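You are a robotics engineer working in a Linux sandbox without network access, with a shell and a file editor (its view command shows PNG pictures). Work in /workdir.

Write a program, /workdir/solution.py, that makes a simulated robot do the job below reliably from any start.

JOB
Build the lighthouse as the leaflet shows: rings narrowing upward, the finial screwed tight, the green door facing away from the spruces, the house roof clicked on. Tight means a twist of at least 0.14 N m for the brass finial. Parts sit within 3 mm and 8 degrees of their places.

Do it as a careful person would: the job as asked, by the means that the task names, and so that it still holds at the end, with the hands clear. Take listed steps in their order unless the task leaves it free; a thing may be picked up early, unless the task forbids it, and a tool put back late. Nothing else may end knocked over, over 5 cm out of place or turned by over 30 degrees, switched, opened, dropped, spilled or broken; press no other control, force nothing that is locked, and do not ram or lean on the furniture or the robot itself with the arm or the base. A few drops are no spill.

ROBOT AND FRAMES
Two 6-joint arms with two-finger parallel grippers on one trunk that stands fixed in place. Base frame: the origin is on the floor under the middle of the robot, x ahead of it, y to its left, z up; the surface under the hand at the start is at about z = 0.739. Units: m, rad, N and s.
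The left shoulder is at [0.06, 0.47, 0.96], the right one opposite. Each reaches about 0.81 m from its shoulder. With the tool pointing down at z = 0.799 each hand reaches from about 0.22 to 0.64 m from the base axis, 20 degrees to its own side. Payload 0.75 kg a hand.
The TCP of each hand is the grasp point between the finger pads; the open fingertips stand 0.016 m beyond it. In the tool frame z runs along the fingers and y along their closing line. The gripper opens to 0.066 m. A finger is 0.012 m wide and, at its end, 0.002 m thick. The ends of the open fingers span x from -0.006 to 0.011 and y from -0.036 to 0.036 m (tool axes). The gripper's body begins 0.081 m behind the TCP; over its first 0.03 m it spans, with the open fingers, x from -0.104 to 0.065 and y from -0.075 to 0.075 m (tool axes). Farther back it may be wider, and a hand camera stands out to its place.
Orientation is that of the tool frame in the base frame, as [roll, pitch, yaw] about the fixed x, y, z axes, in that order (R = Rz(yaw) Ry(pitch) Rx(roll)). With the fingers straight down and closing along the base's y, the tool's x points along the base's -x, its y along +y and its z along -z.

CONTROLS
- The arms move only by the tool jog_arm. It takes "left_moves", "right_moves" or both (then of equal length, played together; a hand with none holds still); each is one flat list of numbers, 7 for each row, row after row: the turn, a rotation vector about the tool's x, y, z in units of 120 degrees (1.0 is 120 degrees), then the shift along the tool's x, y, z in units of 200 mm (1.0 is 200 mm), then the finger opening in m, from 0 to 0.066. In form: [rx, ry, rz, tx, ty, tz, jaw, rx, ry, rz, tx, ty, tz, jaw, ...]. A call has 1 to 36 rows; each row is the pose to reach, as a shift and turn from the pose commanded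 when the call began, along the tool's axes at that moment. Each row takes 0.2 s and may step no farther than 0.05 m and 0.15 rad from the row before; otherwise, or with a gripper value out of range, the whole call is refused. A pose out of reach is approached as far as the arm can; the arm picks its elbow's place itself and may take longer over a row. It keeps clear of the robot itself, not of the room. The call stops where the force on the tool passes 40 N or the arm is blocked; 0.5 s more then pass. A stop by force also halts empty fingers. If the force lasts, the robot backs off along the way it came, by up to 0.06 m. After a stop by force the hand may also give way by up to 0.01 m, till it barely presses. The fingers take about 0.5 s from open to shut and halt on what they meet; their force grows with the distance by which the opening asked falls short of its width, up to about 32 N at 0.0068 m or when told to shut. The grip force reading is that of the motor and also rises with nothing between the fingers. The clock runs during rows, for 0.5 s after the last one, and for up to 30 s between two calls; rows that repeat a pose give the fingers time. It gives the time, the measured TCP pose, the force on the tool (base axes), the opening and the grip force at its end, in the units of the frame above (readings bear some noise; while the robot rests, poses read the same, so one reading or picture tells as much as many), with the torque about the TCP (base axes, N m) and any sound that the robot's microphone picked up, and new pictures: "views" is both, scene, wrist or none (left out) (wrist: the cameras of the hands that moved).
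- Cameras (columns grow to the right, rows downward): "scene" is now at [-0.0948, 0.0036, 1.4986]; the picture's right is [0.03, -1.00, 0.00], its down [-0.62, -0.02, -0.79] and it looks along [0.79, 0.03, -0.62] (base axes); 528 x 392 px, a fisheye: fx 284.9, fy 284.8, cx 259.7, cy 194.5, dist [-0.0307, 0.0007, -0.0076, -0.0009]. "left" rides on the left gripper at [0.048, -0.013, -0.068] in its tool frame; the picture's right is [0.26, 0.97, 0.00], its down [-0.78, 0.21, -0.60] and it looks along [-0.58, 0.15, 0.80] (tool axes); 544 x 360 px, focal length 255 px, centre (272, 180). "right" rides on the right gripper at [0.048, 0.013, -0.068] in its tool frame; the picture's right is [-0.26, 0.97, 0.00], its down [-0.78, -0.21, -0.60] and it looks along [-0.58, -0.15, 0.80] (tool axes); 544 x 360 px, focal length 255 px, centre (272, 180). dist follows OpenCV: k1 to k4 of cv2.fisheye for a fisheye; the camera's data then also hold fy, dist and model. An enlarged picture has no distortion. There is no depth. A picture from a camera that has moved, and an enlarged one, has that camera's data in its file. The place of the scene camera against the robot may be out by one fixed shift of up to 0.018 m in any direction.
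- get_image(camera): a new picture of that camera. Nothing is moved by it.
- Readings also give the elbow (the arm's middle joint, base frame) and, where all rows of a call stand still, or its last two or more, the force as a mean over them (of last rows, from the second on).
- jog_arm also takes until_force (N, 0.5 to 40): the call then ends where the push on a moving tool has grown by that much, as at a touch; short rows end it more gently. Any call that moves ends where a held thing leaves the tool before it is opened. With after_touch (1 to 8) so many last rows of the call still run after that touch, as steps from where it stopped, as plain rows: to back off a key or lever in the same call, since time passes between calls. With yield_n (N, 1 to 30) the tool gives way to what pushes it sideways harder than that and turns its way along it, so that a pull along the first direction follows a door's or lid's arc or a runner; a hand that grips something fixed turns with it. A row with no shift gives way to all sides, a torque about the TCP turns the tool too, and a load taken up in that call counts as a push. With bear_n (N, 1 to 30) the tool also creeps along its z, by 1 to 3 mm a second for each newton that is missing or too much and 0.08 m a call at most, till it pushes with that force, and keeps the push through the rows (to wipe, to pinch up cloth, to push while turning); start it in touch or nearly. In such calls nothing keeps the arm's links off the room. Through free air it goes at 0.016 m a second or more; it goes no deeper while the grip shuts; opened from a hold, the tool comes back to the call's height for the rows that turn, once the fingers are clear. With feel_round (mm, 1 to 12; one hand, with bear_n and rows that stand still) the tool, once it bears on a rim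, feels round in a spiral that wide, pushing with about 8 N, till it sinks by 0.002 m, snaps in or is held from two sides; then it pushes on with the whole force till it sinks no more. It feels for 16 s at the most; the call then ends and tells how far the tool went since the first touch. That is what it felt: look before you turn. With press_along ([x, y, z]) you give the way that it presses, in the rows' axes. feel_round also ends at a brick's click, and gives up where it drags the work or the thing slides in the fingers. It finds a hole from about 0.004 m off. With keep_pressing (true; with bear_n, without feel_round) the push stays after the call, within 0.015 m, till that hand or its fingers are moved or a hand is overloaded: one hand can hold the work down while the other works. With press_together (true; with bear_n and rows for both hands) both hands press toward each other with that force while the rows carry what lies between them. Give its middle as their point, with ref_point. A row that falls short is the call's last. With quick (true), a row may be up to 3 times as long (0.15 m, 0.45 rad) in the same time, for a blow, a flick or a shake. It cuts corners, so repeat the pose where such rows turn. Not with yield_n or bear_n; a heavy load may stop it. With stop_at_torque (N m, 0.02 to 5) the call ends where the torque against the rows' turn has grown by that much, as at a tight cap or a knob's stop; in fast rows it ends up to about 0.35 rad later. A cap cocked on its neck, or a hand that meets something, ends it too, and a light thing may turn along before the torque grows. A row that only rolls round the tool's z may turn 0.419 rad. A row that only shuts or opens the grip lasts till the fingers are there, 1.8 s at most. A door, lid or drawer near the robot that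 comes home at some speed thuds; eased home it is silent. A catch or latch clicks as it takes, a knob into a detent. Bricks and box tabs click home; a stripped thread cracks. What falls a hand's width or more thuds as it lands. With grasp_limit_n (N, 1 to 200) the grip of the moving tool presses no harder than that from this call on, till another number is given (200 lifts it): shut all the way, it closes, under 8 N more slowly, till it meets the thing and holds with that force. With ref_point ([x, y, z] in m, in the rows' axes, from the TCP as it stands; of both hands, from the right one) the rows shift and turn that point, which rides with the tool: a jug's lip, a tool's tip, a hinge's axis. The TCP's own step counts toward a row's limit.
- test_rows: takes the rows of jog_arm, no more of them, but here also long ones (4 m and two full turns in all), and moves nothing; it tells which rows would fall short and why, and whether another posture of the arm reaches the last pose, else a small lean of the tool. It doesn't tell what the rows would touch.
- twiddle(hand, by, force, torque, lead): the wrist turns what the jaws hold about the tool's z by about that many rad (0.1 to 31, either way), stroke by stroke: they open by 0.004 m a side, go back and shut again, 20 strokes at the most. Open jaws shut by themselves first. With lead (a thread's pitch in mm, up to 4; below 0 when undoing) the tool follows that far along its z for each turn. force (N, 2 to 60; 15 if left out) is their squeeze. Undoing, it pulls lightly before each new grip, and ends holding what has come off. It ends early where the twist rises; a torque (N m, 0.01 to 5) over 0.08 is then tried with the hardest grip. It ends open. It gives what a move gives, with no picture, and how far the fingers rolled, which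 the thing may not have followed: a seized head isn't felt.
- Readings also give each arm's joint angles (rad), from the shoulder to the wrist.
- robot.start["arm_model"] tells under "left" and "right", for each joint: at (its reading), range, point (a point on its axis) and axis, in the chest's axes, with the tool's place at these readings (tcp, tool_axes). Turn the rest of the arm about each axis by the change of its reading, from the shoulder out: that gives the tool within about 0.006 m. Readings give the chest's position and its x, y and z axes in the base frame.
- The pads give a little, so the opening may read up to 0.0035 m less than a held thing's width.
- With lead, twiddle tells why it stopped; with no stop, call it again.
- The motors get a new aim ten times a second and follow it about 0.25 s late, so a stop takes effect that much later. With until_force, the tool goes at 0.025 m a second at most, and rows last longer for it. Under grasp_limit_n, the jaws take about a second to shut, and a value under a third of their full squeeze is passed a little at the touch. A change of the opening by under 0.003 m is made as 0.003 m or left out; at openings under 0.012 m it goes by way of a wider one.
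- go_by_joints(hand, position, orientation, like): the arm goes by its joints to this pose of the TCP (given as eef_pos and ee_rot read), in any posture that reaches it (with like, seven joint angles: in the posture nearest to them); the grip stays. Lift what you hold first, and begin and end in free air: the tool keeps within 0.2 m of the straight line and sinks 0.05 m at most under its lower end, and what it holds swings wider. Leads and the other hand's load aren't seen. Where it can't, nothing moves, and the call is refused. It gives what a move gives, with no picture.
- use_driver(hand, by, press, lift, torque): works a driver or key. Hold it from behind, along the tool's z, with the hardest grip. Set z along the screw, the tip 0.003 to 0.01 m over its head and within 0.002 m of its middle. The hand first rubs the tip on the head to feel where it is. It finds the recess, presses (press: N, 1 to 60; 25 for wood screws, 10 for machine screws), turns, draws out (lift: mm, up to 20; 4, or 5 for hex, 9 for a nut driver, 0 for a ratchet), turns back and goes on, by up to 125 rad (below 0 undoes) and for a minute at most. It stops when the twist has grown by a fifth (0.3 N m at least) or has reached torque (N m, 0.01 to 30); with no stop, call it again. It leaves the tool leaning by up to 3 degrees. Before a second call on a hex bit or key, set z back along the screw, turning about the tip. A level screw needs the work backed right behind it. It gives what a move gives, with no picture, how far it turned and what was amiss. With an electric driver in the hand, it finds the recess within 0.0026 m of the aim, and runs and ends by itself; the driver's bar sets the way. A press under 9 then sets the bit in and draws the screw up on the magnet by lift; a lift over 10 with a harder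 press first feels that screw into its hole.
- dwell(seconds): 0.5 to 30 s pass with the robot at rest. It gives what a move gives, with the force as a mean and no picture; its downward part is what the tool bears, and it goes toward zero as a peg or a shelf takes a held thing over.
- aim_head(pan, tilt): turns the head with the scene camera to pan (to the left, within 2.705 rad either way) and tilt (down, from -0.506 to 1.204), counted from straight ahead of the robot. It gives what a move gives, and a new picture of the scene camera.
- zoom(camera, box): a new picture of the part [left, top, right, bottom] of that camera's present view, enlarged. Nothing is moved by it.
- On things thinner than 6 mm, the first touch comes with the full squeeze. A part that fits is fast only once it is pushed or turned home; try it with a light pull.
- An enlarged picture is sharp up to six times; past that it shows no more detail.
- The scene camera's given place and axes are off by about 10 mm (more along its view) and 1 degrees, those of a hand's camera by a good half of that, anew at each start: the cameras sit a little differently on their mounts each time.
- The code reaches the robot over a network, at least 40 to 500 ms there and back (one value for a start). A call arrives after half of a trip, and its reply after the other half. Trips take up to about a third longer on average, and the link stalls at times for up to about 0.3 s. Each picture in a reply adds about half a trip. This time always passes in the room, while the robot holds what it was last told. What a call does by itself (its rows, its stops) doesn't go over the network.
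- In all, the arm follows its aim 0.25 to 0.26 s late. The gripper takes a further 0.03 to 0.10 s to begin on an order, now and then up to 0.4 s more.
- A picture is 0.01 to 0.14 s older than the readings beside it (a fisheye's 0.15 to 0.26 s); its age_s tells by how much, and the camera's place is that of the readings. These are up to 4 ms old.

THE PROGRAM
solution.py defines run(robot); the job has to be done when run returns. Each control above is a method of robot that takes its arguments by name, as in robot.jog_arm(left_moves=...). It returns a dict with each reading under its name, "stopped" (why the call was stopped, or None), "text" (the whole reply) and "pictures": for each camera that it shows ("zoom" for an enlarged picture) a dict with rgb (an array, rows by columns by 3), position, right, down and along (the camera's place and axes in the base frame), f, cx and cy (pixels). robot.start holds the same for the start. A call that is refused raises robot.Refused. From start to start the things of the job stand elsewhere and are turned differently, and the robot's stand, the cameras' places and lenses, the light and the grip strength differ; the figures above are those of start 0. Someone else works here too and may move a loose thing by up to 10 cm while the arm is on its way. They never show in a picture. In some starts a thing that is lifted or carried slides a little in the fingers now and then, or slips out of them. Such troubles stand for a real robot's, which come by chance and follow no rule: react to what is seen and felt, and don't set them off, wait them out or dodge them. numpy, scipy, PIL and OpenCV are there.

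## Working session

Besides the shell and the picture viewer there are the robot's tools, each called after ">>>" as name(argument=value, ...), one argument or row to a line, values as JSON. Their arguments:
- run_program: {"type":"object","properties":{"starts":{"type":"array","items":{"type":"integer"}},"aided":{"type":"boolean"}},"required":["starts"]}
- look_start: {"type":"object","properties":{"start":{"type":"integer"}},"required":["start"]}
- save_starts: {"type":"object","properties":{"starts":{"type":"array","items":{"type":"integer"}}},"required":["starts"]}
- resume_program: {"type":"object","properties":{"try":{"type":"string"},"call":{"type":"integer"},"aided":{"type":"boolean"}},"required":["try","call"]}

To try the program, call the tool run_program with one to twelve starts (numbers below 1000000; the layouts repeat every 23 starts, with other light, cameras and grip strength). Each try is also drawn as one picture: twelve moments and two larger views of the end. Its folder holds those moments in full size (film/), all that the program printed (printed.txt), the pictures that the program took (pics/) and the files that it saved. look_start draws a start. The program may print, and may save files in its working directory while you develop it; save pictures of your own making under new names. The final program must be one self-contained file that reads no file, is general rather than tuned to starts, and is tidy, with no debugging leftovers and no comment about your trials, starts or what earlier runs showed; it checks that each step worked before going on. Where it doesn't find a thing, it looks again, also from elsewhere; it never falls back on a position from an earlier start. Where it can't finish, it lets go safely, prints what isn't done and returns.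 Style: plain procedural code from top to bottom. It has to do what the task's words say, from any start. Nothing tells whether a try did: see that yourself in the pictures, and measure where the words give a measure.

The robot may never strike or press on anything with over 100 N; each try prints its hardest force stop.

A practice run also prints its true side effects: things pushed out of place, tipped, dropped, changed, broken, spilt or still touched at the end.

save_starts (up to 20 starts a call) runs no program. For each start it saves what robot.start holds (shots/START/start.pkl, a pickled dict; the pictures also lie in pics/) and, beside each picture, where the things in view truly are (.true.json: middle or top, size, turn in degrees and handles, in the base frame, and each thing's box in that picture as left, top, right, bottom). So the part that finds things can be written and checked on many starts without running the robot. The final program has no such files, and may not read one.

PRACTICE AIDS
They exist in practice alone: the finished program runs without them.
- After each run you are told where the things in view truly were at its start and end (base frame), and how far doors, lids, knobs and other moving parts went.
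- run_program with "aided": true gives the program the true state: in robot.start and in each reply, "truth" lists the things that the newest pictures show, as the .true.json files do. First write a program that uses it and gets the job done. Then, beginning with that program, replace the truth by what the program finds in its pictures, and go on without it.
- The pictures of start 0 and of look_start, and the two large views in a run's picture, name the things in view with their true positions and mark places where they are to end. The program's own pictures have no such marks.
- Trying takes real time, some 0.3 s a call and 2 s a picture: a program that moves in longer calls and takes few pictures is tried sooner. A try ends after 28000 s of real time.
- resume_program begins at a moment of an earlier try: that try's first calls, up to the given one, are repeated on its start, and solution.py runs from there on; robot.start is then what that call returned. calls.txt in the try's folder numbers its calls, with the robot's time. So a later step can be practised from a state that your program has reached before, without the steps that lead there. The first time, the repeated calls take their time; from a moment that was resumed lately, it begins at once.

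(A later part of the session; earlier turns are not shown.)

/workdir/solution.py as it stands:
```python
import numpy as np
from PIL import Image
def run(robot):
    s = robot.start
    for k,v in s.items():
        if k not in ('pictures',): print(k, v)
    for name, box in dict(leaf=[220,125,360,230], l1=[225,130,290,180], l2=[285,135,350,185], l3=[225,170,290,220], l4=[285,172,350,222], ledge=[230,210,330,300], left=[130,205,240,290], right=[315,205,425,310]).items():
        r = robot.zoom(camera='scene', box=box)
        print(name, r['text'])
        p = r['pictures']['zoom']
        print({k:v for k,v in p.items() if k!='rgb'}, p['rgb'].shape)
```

View /workdir/tmp/a.png

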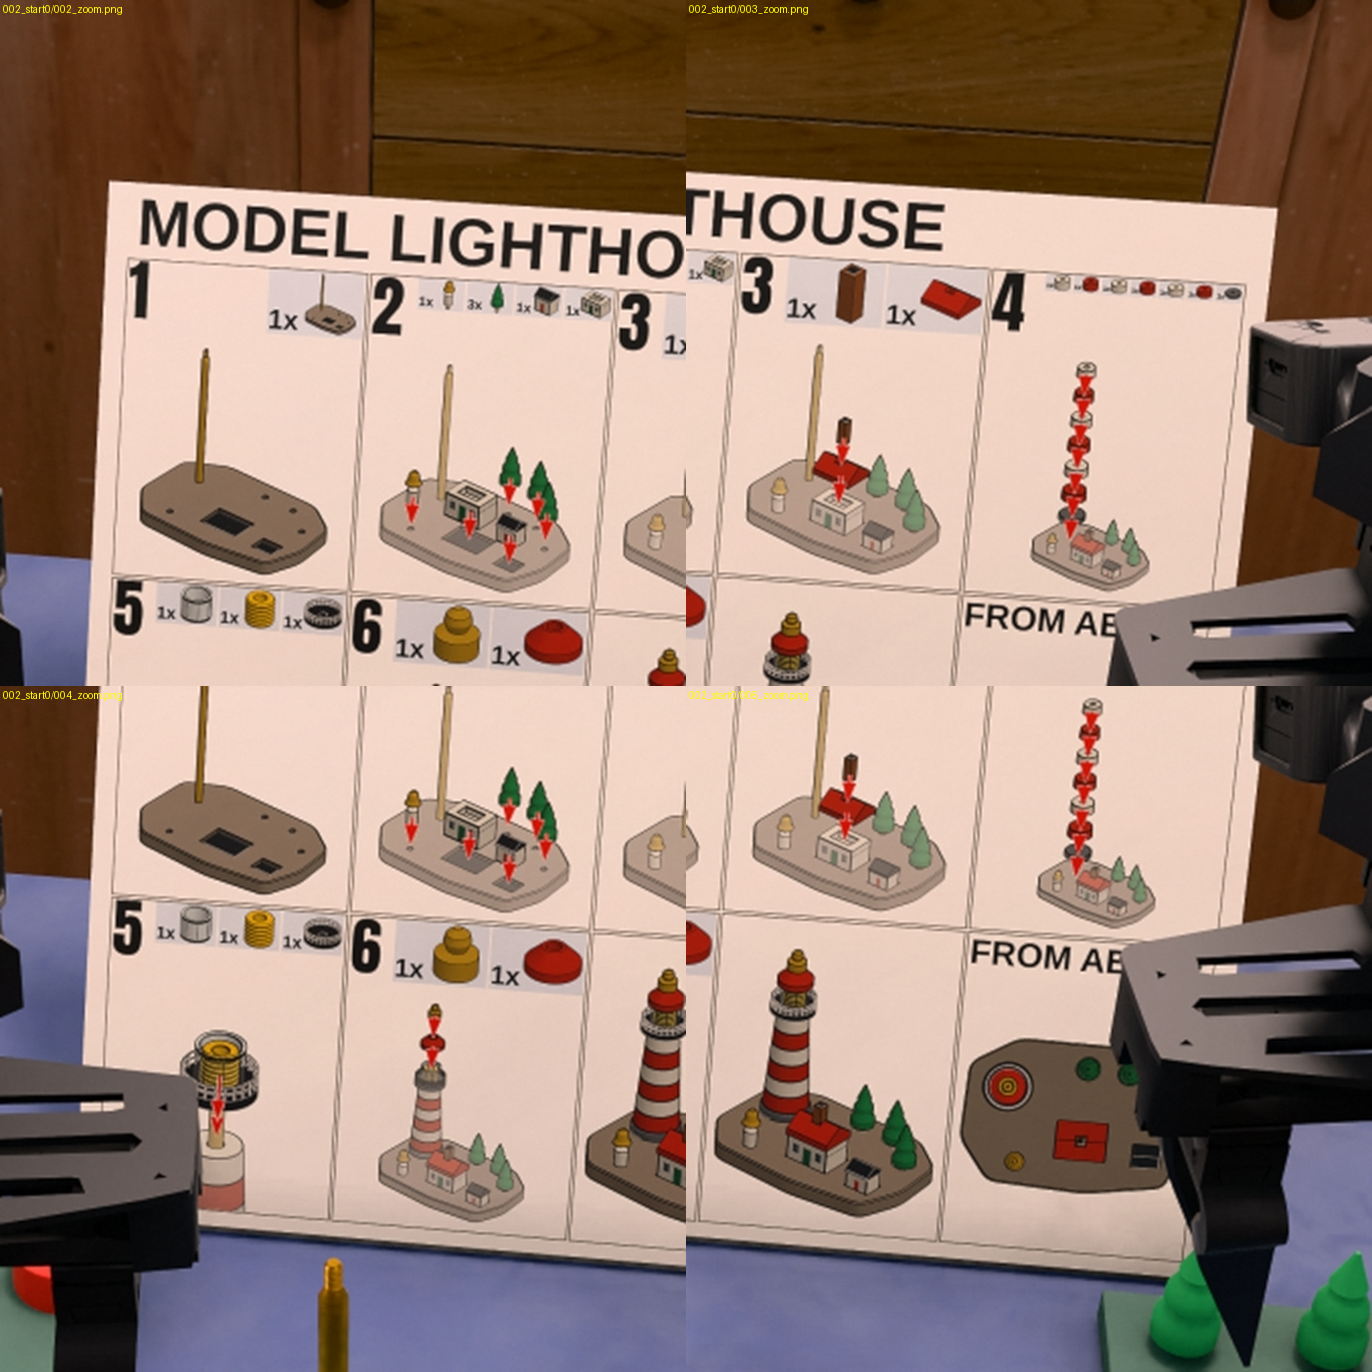

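View /workdir/tmp/b.png

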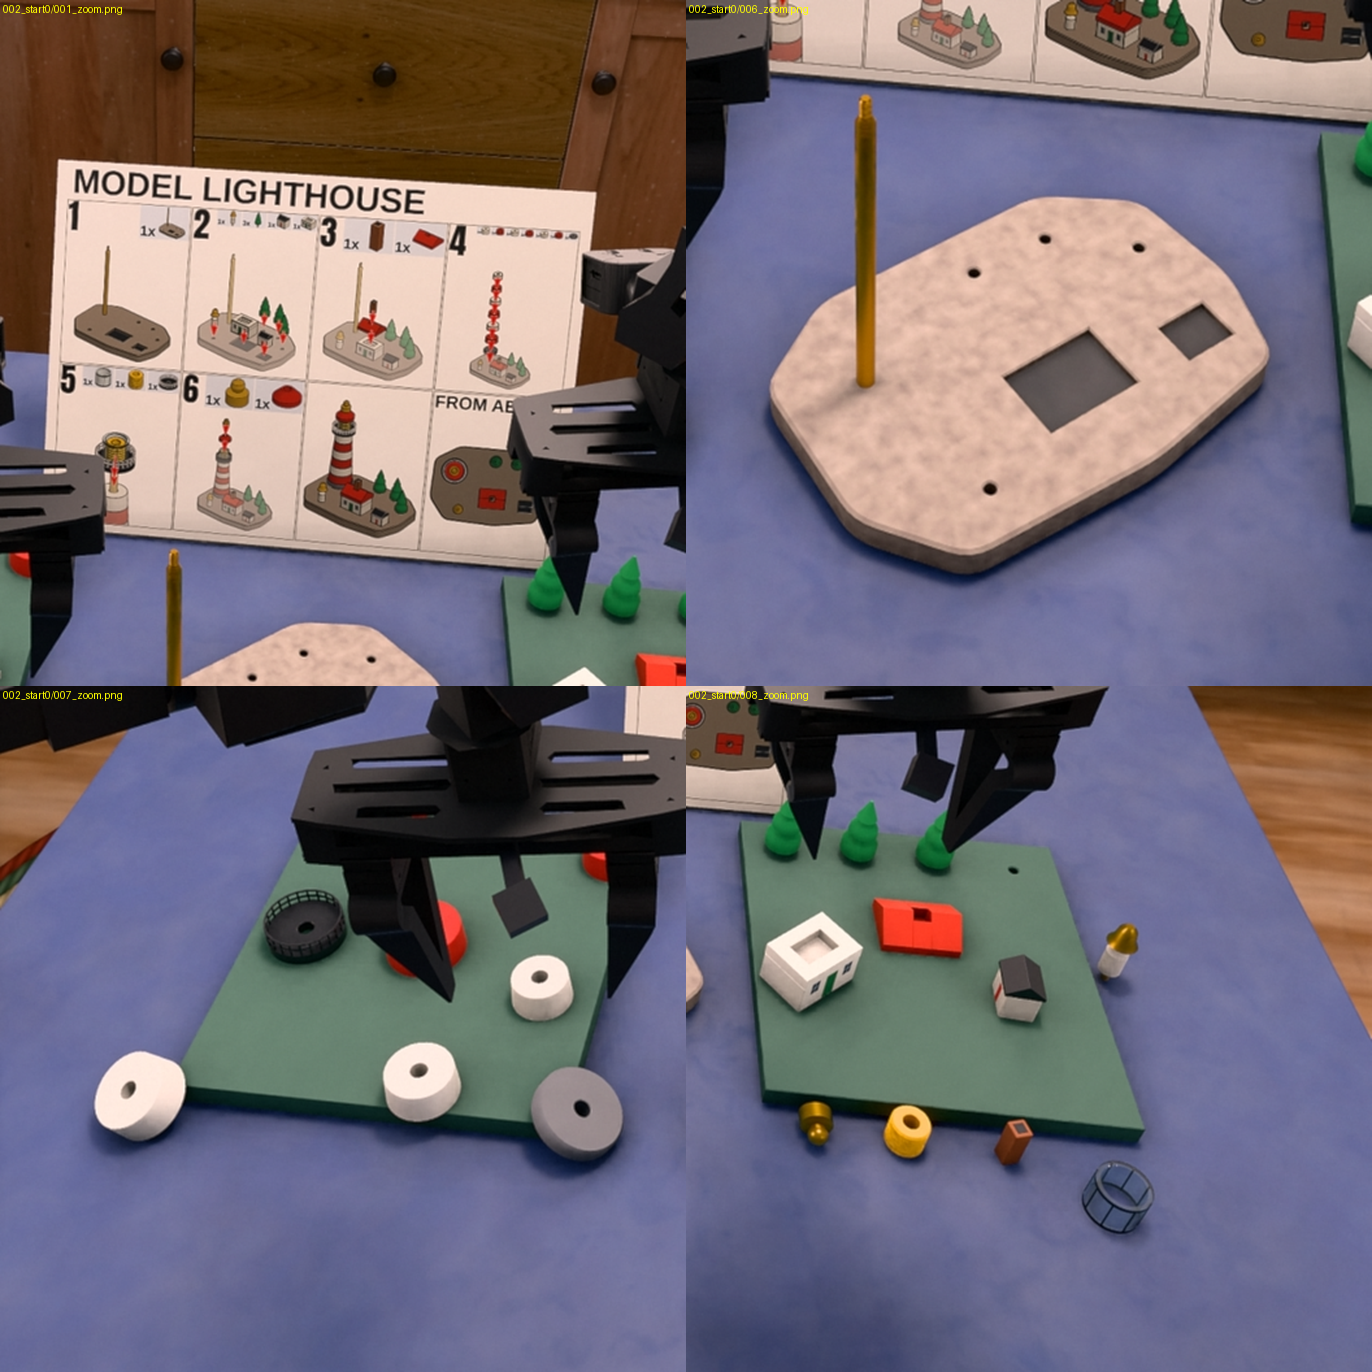

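```bash
cd /workdir; cat > tmp/s.py <<'EOF'
import pickle, json, sys
from PIL import Image
import numpy as np
for s in range(12):
    t={}
    for c in ['scene','left','right']:
        for th in json.load(open(f'shots/{s}/pics/000_{c}.true.json'))['things']:
            t[th['name']]=th
    print('start',s)
    for n,th in t.items(): print('  ',n,th['centre'],th['size'],th['yaw'],th['tilt'],th['foot_top_z'])
ims=[]
for s in range(12):
    d=pickle.load(open(f'shots/{s}/start.pkl','rb'))
    ims.append(Image.fromarray(d['pictures']['scene']['rgb']).crop((90,110,440,330)).resize((700,440),Image.LANCZOS))
for k in range(2):
    M=Image.new('RGB',(1400,1320))
    for i in range(6): M.paste(ims[k*6+i],((i%2)*700,(i//2)*440))
    M.save(f'tmp/m{k}.png')
EOF
python3 tmp/s.py | head -110
```

```text
start 0
   granite ledge [0.473, -0.054, 0.846] [0.244, 0.168, 0.214] -55.0 0 [0.739, 0.953]
   tower plinth [0.434, 0.137, 0.757] [0.055, 0.055, 0.011] -179.0 32 [0.736, 0.778]
   large red ring [0.559, 0.252, 0.766] [0.051, 0.051, 0.02] -95.0 0 [0.756, 0.775]
   large white ring [0.437, 0.394, 0.758] [0.048, 0.048, 0.02] -150.0 28 [0.735, 0.781]
   medium red ring [0.644, 0.14, 0.766] [0.046, 0.046, 0.02] -137.0 0 [0.756, 0.775]
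   medium white ring [0.447, 0.23, 0.766] [0.043, 0.043, 0.02] 98.0 0 [0.756, 0.775]
   small red ring [0.68, 0.298, 0.766] [0.04, 0.04, 0.02] 96.0 0 [0.756, 0.775]
   small white ring [0.52, 0.171, 0.766] [0.038, 0.038, 0.02] -129.0 0 [0.756, 0.775]
   railed gallery [0.566, 0.331, 0.765] [0.05, 0.05, 0.019] -95.0 0 [0.756, 0.774]
   amber lens [0.37, -0.293, 0.75] [0.025, 0.025, 0.023] -71.0 0 [0.739, 0.761]
   lantern window [0.329, -0.409, 0.752] [0.032, 0.032, 0.026] 48.0 0 [0.739, 0.765]
   lantern dome [0.677, 0.225, 0.765] [0.04, 0.04, 0.019] 168.0 0 [0.756, 0.774]
   keeper house [0.485, -0.25, 0.773] [0.053, 0.038, 0.034] -55.0 0 [0.756, 0.79]
   brick chimney [0.362, -0.356, 0.755] [0.011, 0.011, 0.032] 102.0 0 [0.739, 0.771]
   oil shed [0.468, -0.388, 0.773] [0.029, 0.026, 0.035] 170.0 0 [0.756, 0.791]
   toy spruce [0.608, -0.255, 0.779] [0.026, 0.026, 0.07] -95.0 0 [0.744, 0.814]
start 1
   granite ledge [0.47, -0.033, 0.844] [0.246, 0.169, 0.216] -170.0 0 [0.736, 0.952]
   tower plinth [0.463, 0.292, 0.759] [0.055, 0.055, 0.011] 22.0 0 [0.753, 0.765]
   large red ring [0.561, 0.297, 0.763] [0.051, 0.051, 0.02] 175.0 0 [0.753, 0.773]
   large white ring [0.4, 0.394, 0.763] [0.049, 0.049, 0.02] 41.0 0 [0.753, 0.773]
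   medium red ring [0.613, 0.159, 0.755] [0.046, 0.046, 0.02] 167.0 27 [0.733, 0.777]
   medium white ring [0.379, 0.287, 0.756] [0.043, 0.043, 0.02] -101.0 37 [0.732, 0.781]
   small red ring [0.567, 0.428, 0.755] [0.041, 0.041, 0.02] 16.0 35 [0.733, 0.778]
   small white ring [0.501, 0.182, 0.763] [0.038, 0.038, 0.02] -150.0 0 [0.753, 0.773]
   railed gallery [0.51, 0.372, 0.763] [0.05, 0.05, 0.019] -87.0 0 [0.753, 0.772]
   amber lens [0.368, -0.304, 0.747] [0.025, 0.025, 0.023] 19.0 0 [0.736, 0.759]
   lantern window [0.376, -0.356, 0.749] [0.032, 0.032, 0.027] -31.0 0 [0.736, 0.763]
   lantern dome [0.632, 0.264, 0.763] [0.04, 0.04, 0.019] -148.0 0 [0.753, 0.772]
   keeper house [0.556, -0.192, 0.77] [0.053, 0.038, 0.034] -79.0 0 [0.753, 0.787]
   brick chimney [0.399, -0.404, 0.752] [0.011, 0.011, 0.032] -21.0 0 [0.736, 0.768]
   oil shed [0.678, -0.26, 0.754] [0.03, 0.027, 0.035] -21.0 0 [0.736, 0.771]
   toy spruce [0.63, -0.159, 0.771] [0.027, 0.027, 0.07] -32.0 0 [0.736, 0.806]
start 2
   granite ledge [0.486, 0.019, 0.855] [0.252, 0.174, 0.221] -69.0 0 [0.744, 0.966]
   tower plinth [0.452, 0.216, 0.768] [0.057, 0.057, 0.012] -95.0 0 [0.762, 0.774]
   large red ring [0.546, 0.29, 0.772] [0.053, 0.053, 0.02] -95.0 0 [0.762, 0.783]
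   large white ring [0.468, 0.38, 0.772] [0.05, 0.05, 0.02] -95.0 0 [0.762, 0.783]
   medium red ring [0.597, 0.22, 0.772] [0.047, 0.047, 0.02] 169.0 0 [0.762, 0.783]
   medium white ring [0.46, 0.298, 0.772] [0.044, 0.044, 0.02] -95.0 0 [0.762, 0.783]
   small red ring [0.649, 0.374, 0.772] [0.042, 0.042, 0.02] -110.0 0 [0.762, 0.783]
   small white ring [0.538, 0.208, 0.772] [0.039, 0.039, 0.02] -95.0 0 [0.762, 0.783]
   railed gallery [0.382, 0.33, 0.754] [0.052, 0.052, 0.019] -23.0 0 [0.745, 0.764]
   amber lens [0.295, -0.302, 0.756] [0.025, 0.025, 0.023] 52.0 0 [0.744, 0.768]
   lantern window [0.401, -0.337, 0.776] [0.033, 0.033, 0.027] -104.0 0 [0.762, 0.789]
   lantern dome [0.667, 0.279, 0.772] [0.041, 0.041, 0.02] -81.0 0 [0.762, 0.782]
   keeper house [0.469, -0.234, 0.78] [0.055, 0.039, 0.035] 59.0 0 [0.762, 0.797]
   brick chimney [0.316, -0.353, 0.75] [0.012, 0.012, 0.033] 79.0 90 [0.744, 0.756]
   oil shed [0.46, -0.474, 0.759] [0.03, 0.027, 0.036] 153.0 144 [0.737, 0.782]
   toy spruce [0.609, -0.181, 0.781] [0.027, 0.027, 0.072] 8.0 0 [0.744, 0.817]
start 3
   granite ledge [0.499, 0.005, 0.852] [0.256, 0.177, 0.226] -91.0 0 [0.739, 0.965]
   tower plinth [0.419, 0.213, 0.763] [0.058, 0.058, 0.012] 71.0 0 [0.757, 0.769]
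   large red ring [0.54, 0.294, 0.767] [0.054, 0.054, 0.021] -88.0 0 [0.757, 0.778]
   large white ring [0.442, 0.384, 0.767] [0.051, 0.051, 0.021] -180.0 0 [0.757, 0.778]
   medium red ring [0.604, 0.216, 0.767] [0.048, 0.048, 0.021] 113.0 0 [0.757, 0.778]
   medium white ring [0.453, 0.291, 0.767] [0.045, 0.045, 0.021] -88.0 0 [0.757, 0.778]
   small red ring [0.657, 0.392, 0.767] [0.043, 0.043, 0.021] -57.0 0 [0.757, 0.778]
   small white ring [0.499, 0.203, 0.767] [0.04, 0.04, 0.021] -128.0 0 [0.757, 0.778]
   railed gallery [0.538, 0.378, 0.767] [0.053, 0.053, 0.02] -88.0 0 [0.757, 0.776]
   amber lens [0.402, -0.365, 0.751] [0.026, 0.026, 0.024] -10.0 0 [0.739, 0.763]
   lantern window [0.398, -0.305, 0.753] [0.034, 0.034, 0.028] -82.0 0 [0.739, 0.767]
   lantern dome [0.631, 0.324, 0.767] [0.042, 0.042, 0.02] 90.0 0 [0.757, 0.777]
   keeper house [0.585, -0.176, 0.775] [0.056, 0.04, 0.036] 38.0 0 [0.757, 0.793]
   brick chimney [0.395, -0.401, 0.756] [0.012, 0.012, 0.034] 85.0 0 [0.739, 0.773]
   oil shed [0.678, -0.448, 0.754] [0.031, 0.028, 0.037] -76.0 89 [0.738, 0.77]
   toy spruce [0.418, -0.176, 0.776] [0.028, 0.028, 0.074] 145.0 0 [0.739, 0.812]
start 4
   granite ledge [0.528, 0.065, 0.852] [0.239, 0.165, 0.21] -36.0 0 [0.747, 0.957]
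   tower plinth [0.442, 0.299, 0.769] [0.054, 0.054, 0.011] 13.0 0 [0.764, 0.775]
   large red ring [0.533, 0.373, 0.773] [0.05, 0.05, 0.019] -85.0 0 [0.764, 0.783]
   large white ring [0.403, 0.506, 0.765] [0.047, 0.047, 0.019] 115.0 24 [0.744, 0.786]
   medium red ring [0.614, 0.28, 0.773] [0.045, 0.045, 0.019] -87.0 0 [0.764, 0.783]
   medium white ring [0.394, 0.373, 0.757] [0.042, 0.042, 0.019] 149.0 0 [0.747, 0.766]
   small red ring [0.686, 0.488, 0.766] [0.04, 0.04, 0.019] 89.0 94 [0.74, 0.792]
   small white ring [0.532, 0.269, 0.773] [0.037, 0.037, 0.019] -113.0 0 [0.764, 0.783]
   railed gallery [0.52, 0.464, 0.773] [0.049, 0.049, 0.018] 107.0 0 [0.764, 0.782]
   amber lens [0.442, -0.169, 0.775] [0.024, 0.024, 0.022] -29.0 0 [0.764, 0.786]
   lantern window [0.398, -0.254, 0.76] [0.031, 0.031, 0.026] 83.0 0 [0.747, 0.773]
   lantern dome [0.647, 0.375, 0.773] [0.039, 0.039, 0.019] 20.0 0 [0.764, 0.782]
   keeper house [0.488, -0.243, 0.78] [0.052, 0.037, 0.033] -46.0 0 [0.764, 0.797]
   brick chimney [0.37, -0.188, 0.763] [0.011, 0.011, 0.031] -6.0 0 [0.747, 0.778]
   oil shed [0.613, -0.309, 0.781] [0.029, 0.026, 0.034] 62.0 0 [0.764, 0.798]
   toy spruce [0.691, -0.13, 0.769] [0.026, 0.026, 0.069] 94.0 53 [0.737, 0.801]
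start 5
   granite ledge [0.477, -0.001, 0.848] [0.255, 0.176, 0.225] 2.0 0 [0.735, 0.96]
   tower plinth [0.369, 0.158, 0.751] [0.057, 0.057, 0.012] 117.0 22 [0.73, 0.771]
   large red ring [0.565, 0.307, 0.763] [0.053, 0.053, 0.021] 108.0 0 [0.753, 0.774]
   large white ring [0.342, 0.449, 0.746] [0.051, 0.051, 0.021] 64.0 0 [0.735, 0.756]
   medium red ring [0.612, 0.228, 0.763] [0.048, 0.048, 0.021] -99.0 0 [0.753, 0.774]
   medium white ring [0.341, 0.29, 0.746] [0.045, 0.045, 0.021] 105.0 0 [0.735, 0.756]
   small red ring [0.598, 0.383, 0.763] [0.042, 0.042, 0.021] 152.0 0 [0.753, 0.774]
   small white ring [0.489, 0.214, 0.763] [0.04, 0.04, 0.021] 138.0 0 [0.753, 0.774]
   railed gallery [0.315, 0.365, 0.745] [0.052, 0.052, 0.02] 96.0 0 [0.735, 0.755]
   amber lens [0.393, -0.233, 0.765] [0.026, 0.026, 0.024] -86.0 0 [0.753, 0.777]
   lantern window [0.448, -0.274, 0.767] [0.034, 0.034, 0.028] -155.0 0 [0.753, 0.781]
   lantern dome [0.423, 0.305, 0.763] [0.042, 0.042, 0.02] -30.0 0 [0.753, 0.773]
   keeper house [0.541, -0.194, 0.771] [0.055, 0.04, 0.036] -87.0 0 [0.753, 0.789]
   brick chimney [0.367, -0.275, 0.752] [0.012, 0.012, 0.034] 12.0 0 [0.735, 0.769]
   oil shed [0.611, -0.448, 0.749] [0.031, 0.028, 0.037] -178.0 85 [0.733, 0.764]
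   toy spruce [0.615, -0.18, 0.778] [0.028, 0.028, 0.073] -87.0 0 [0.741, 0.814]
start 6
   granite ledge [0.503, -0.015, 0.86] [0.253, 0.175, 0.223] 93.0 0 [0.749, 0.972]
   tower plinth [0.444, 0.196, 0.772] [0.057, 0.057, 0.012] -89.0 0 [0.766, 0.778]
   large red ring [0.529, 0.281, 0.777] [0.053, 0.053, 0.021] -89.0 0 [0.766, 0.787]
   large white ring [0.388, 0.424, 0.759] [0.05, 0.05, 0.021] 5.0 0 [0.749, 0.769]
   medium red ring [0.638, 0.147, 0.77] [0.048, 0.048, 0.021] -105.0 33 [0.745, 0.794]
   medium white ring [0.39, 0.278, 0.771] [0.045, 0.045, 0.021] 116.0 40 [0.743, 0.798]
   small red ring [0.68, 0.361, 0.768] [0.042, 0.042, 0.021] 98.0 94 [0.742, 0.795]
```

View /workdir/tmp/m0.png

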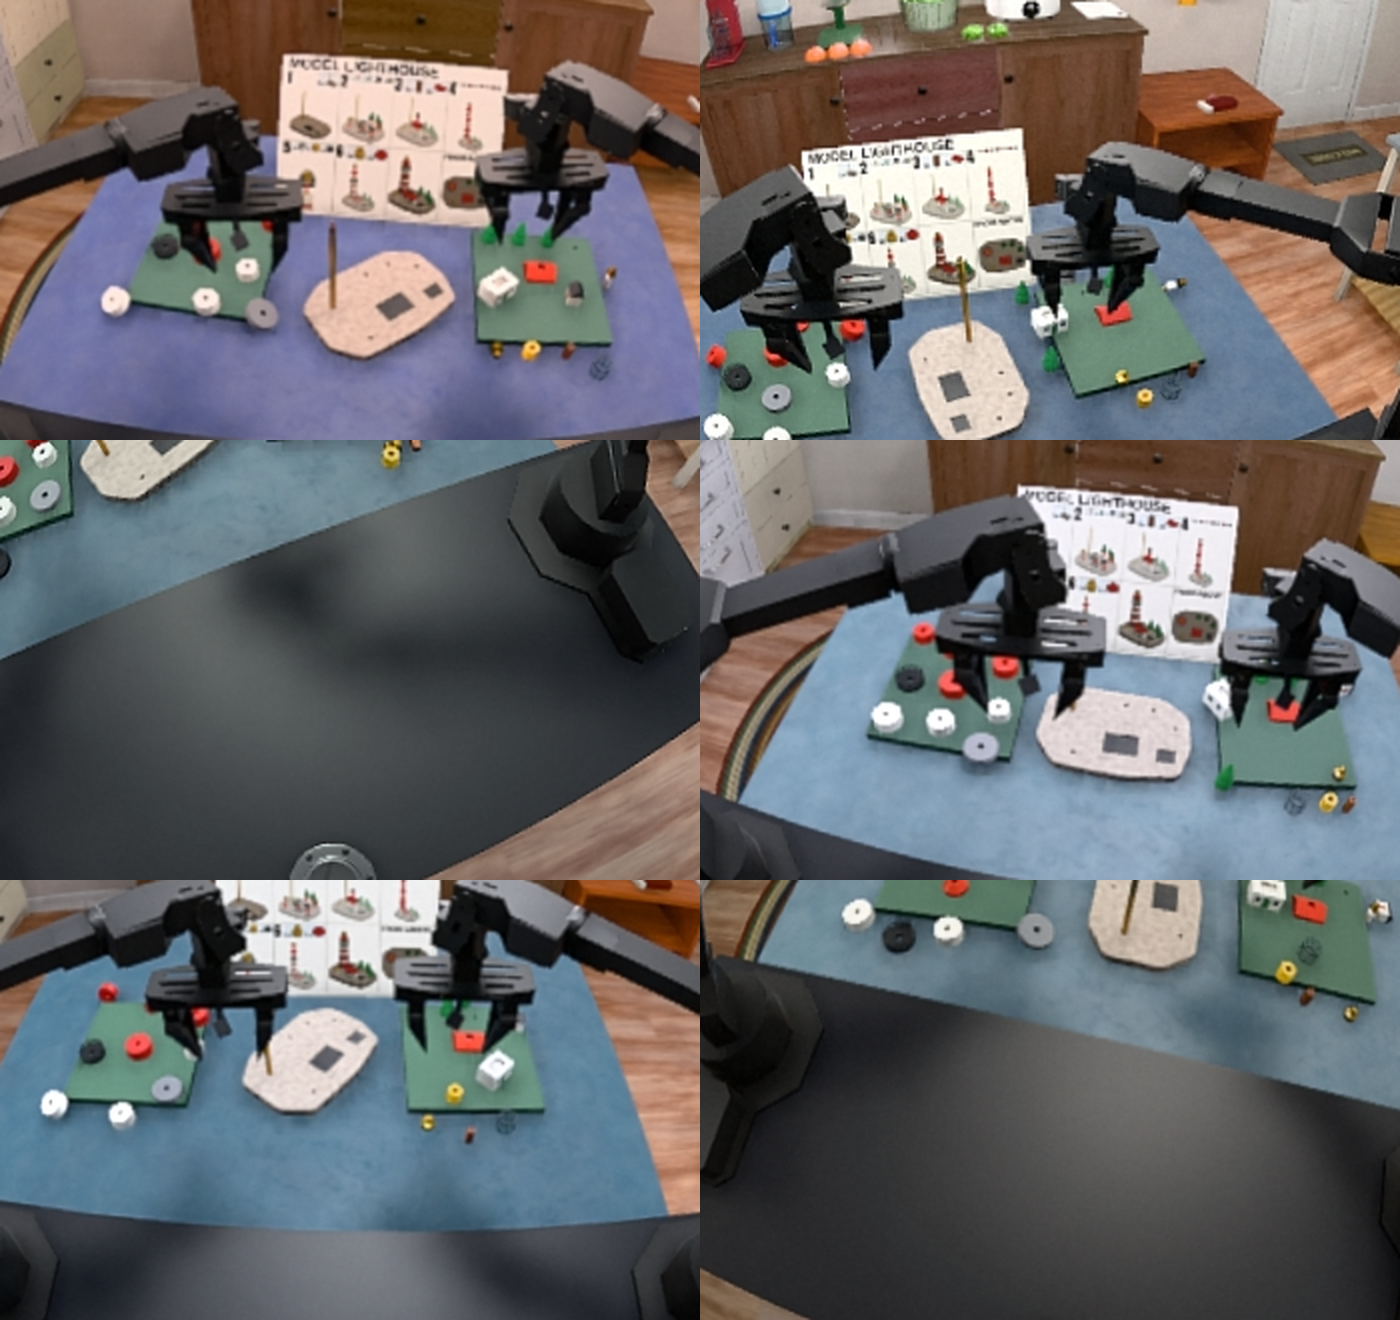

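View /workdir/tmp/m1.png

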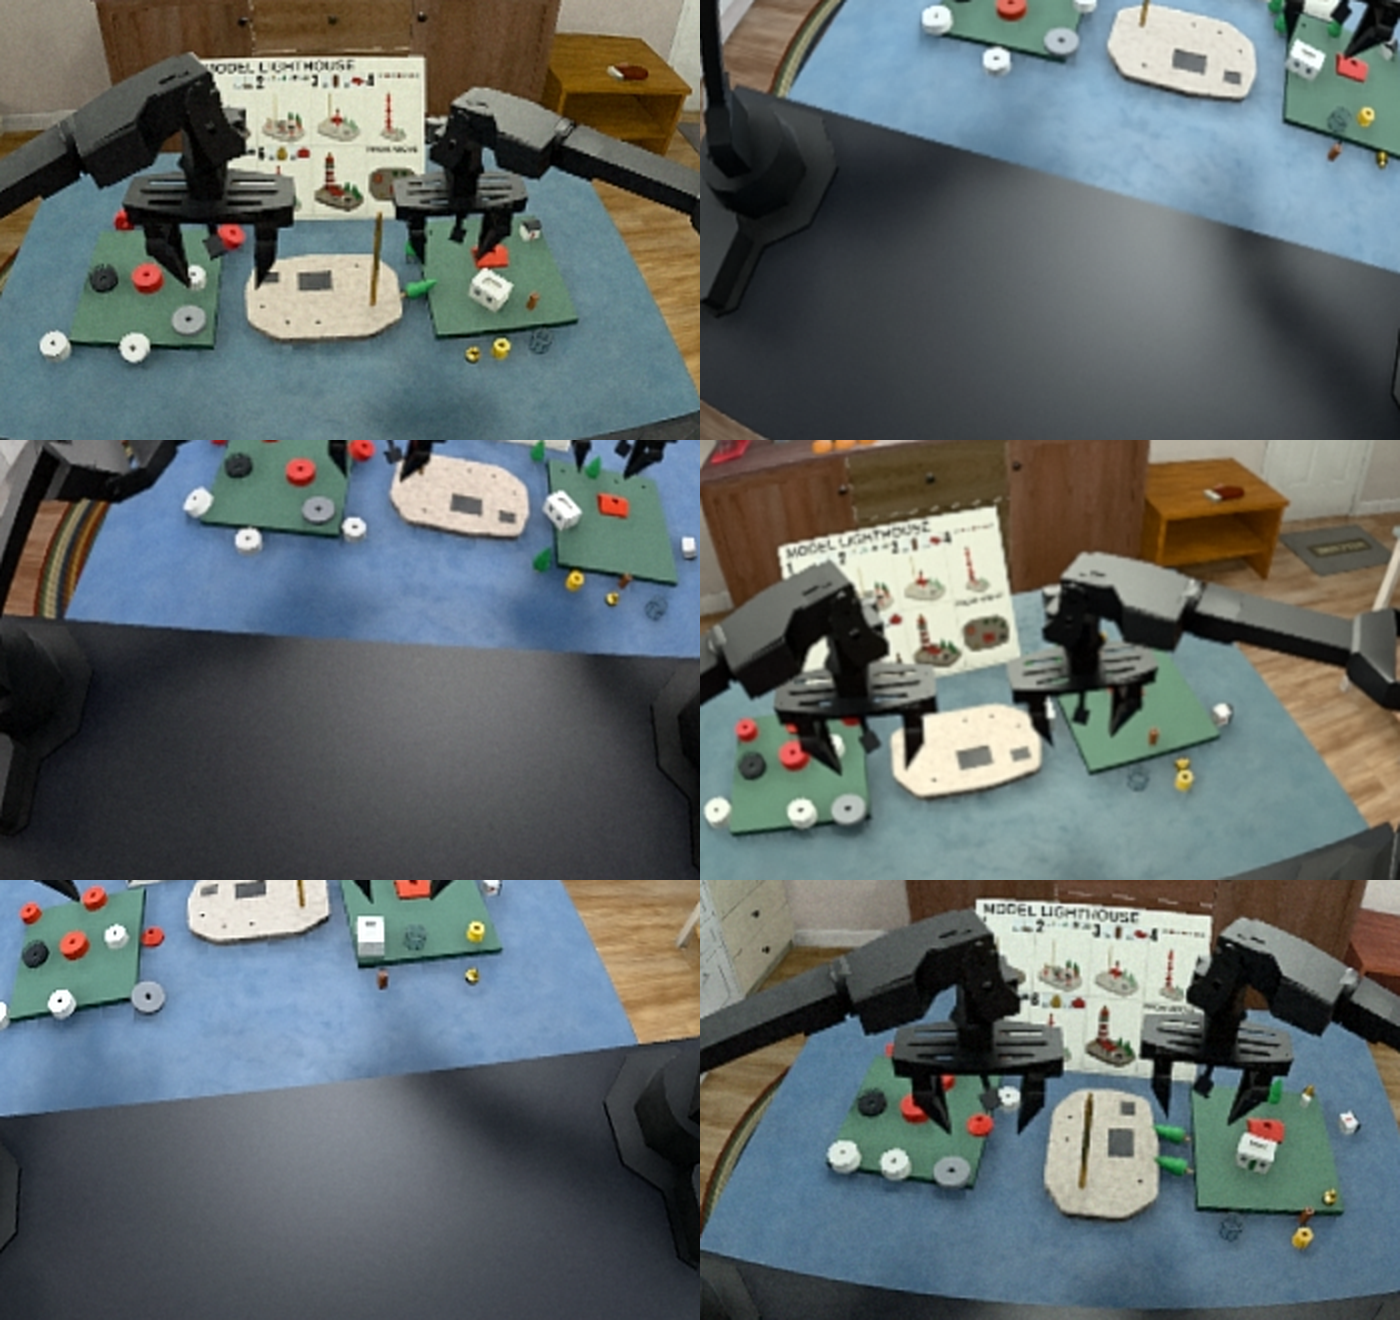

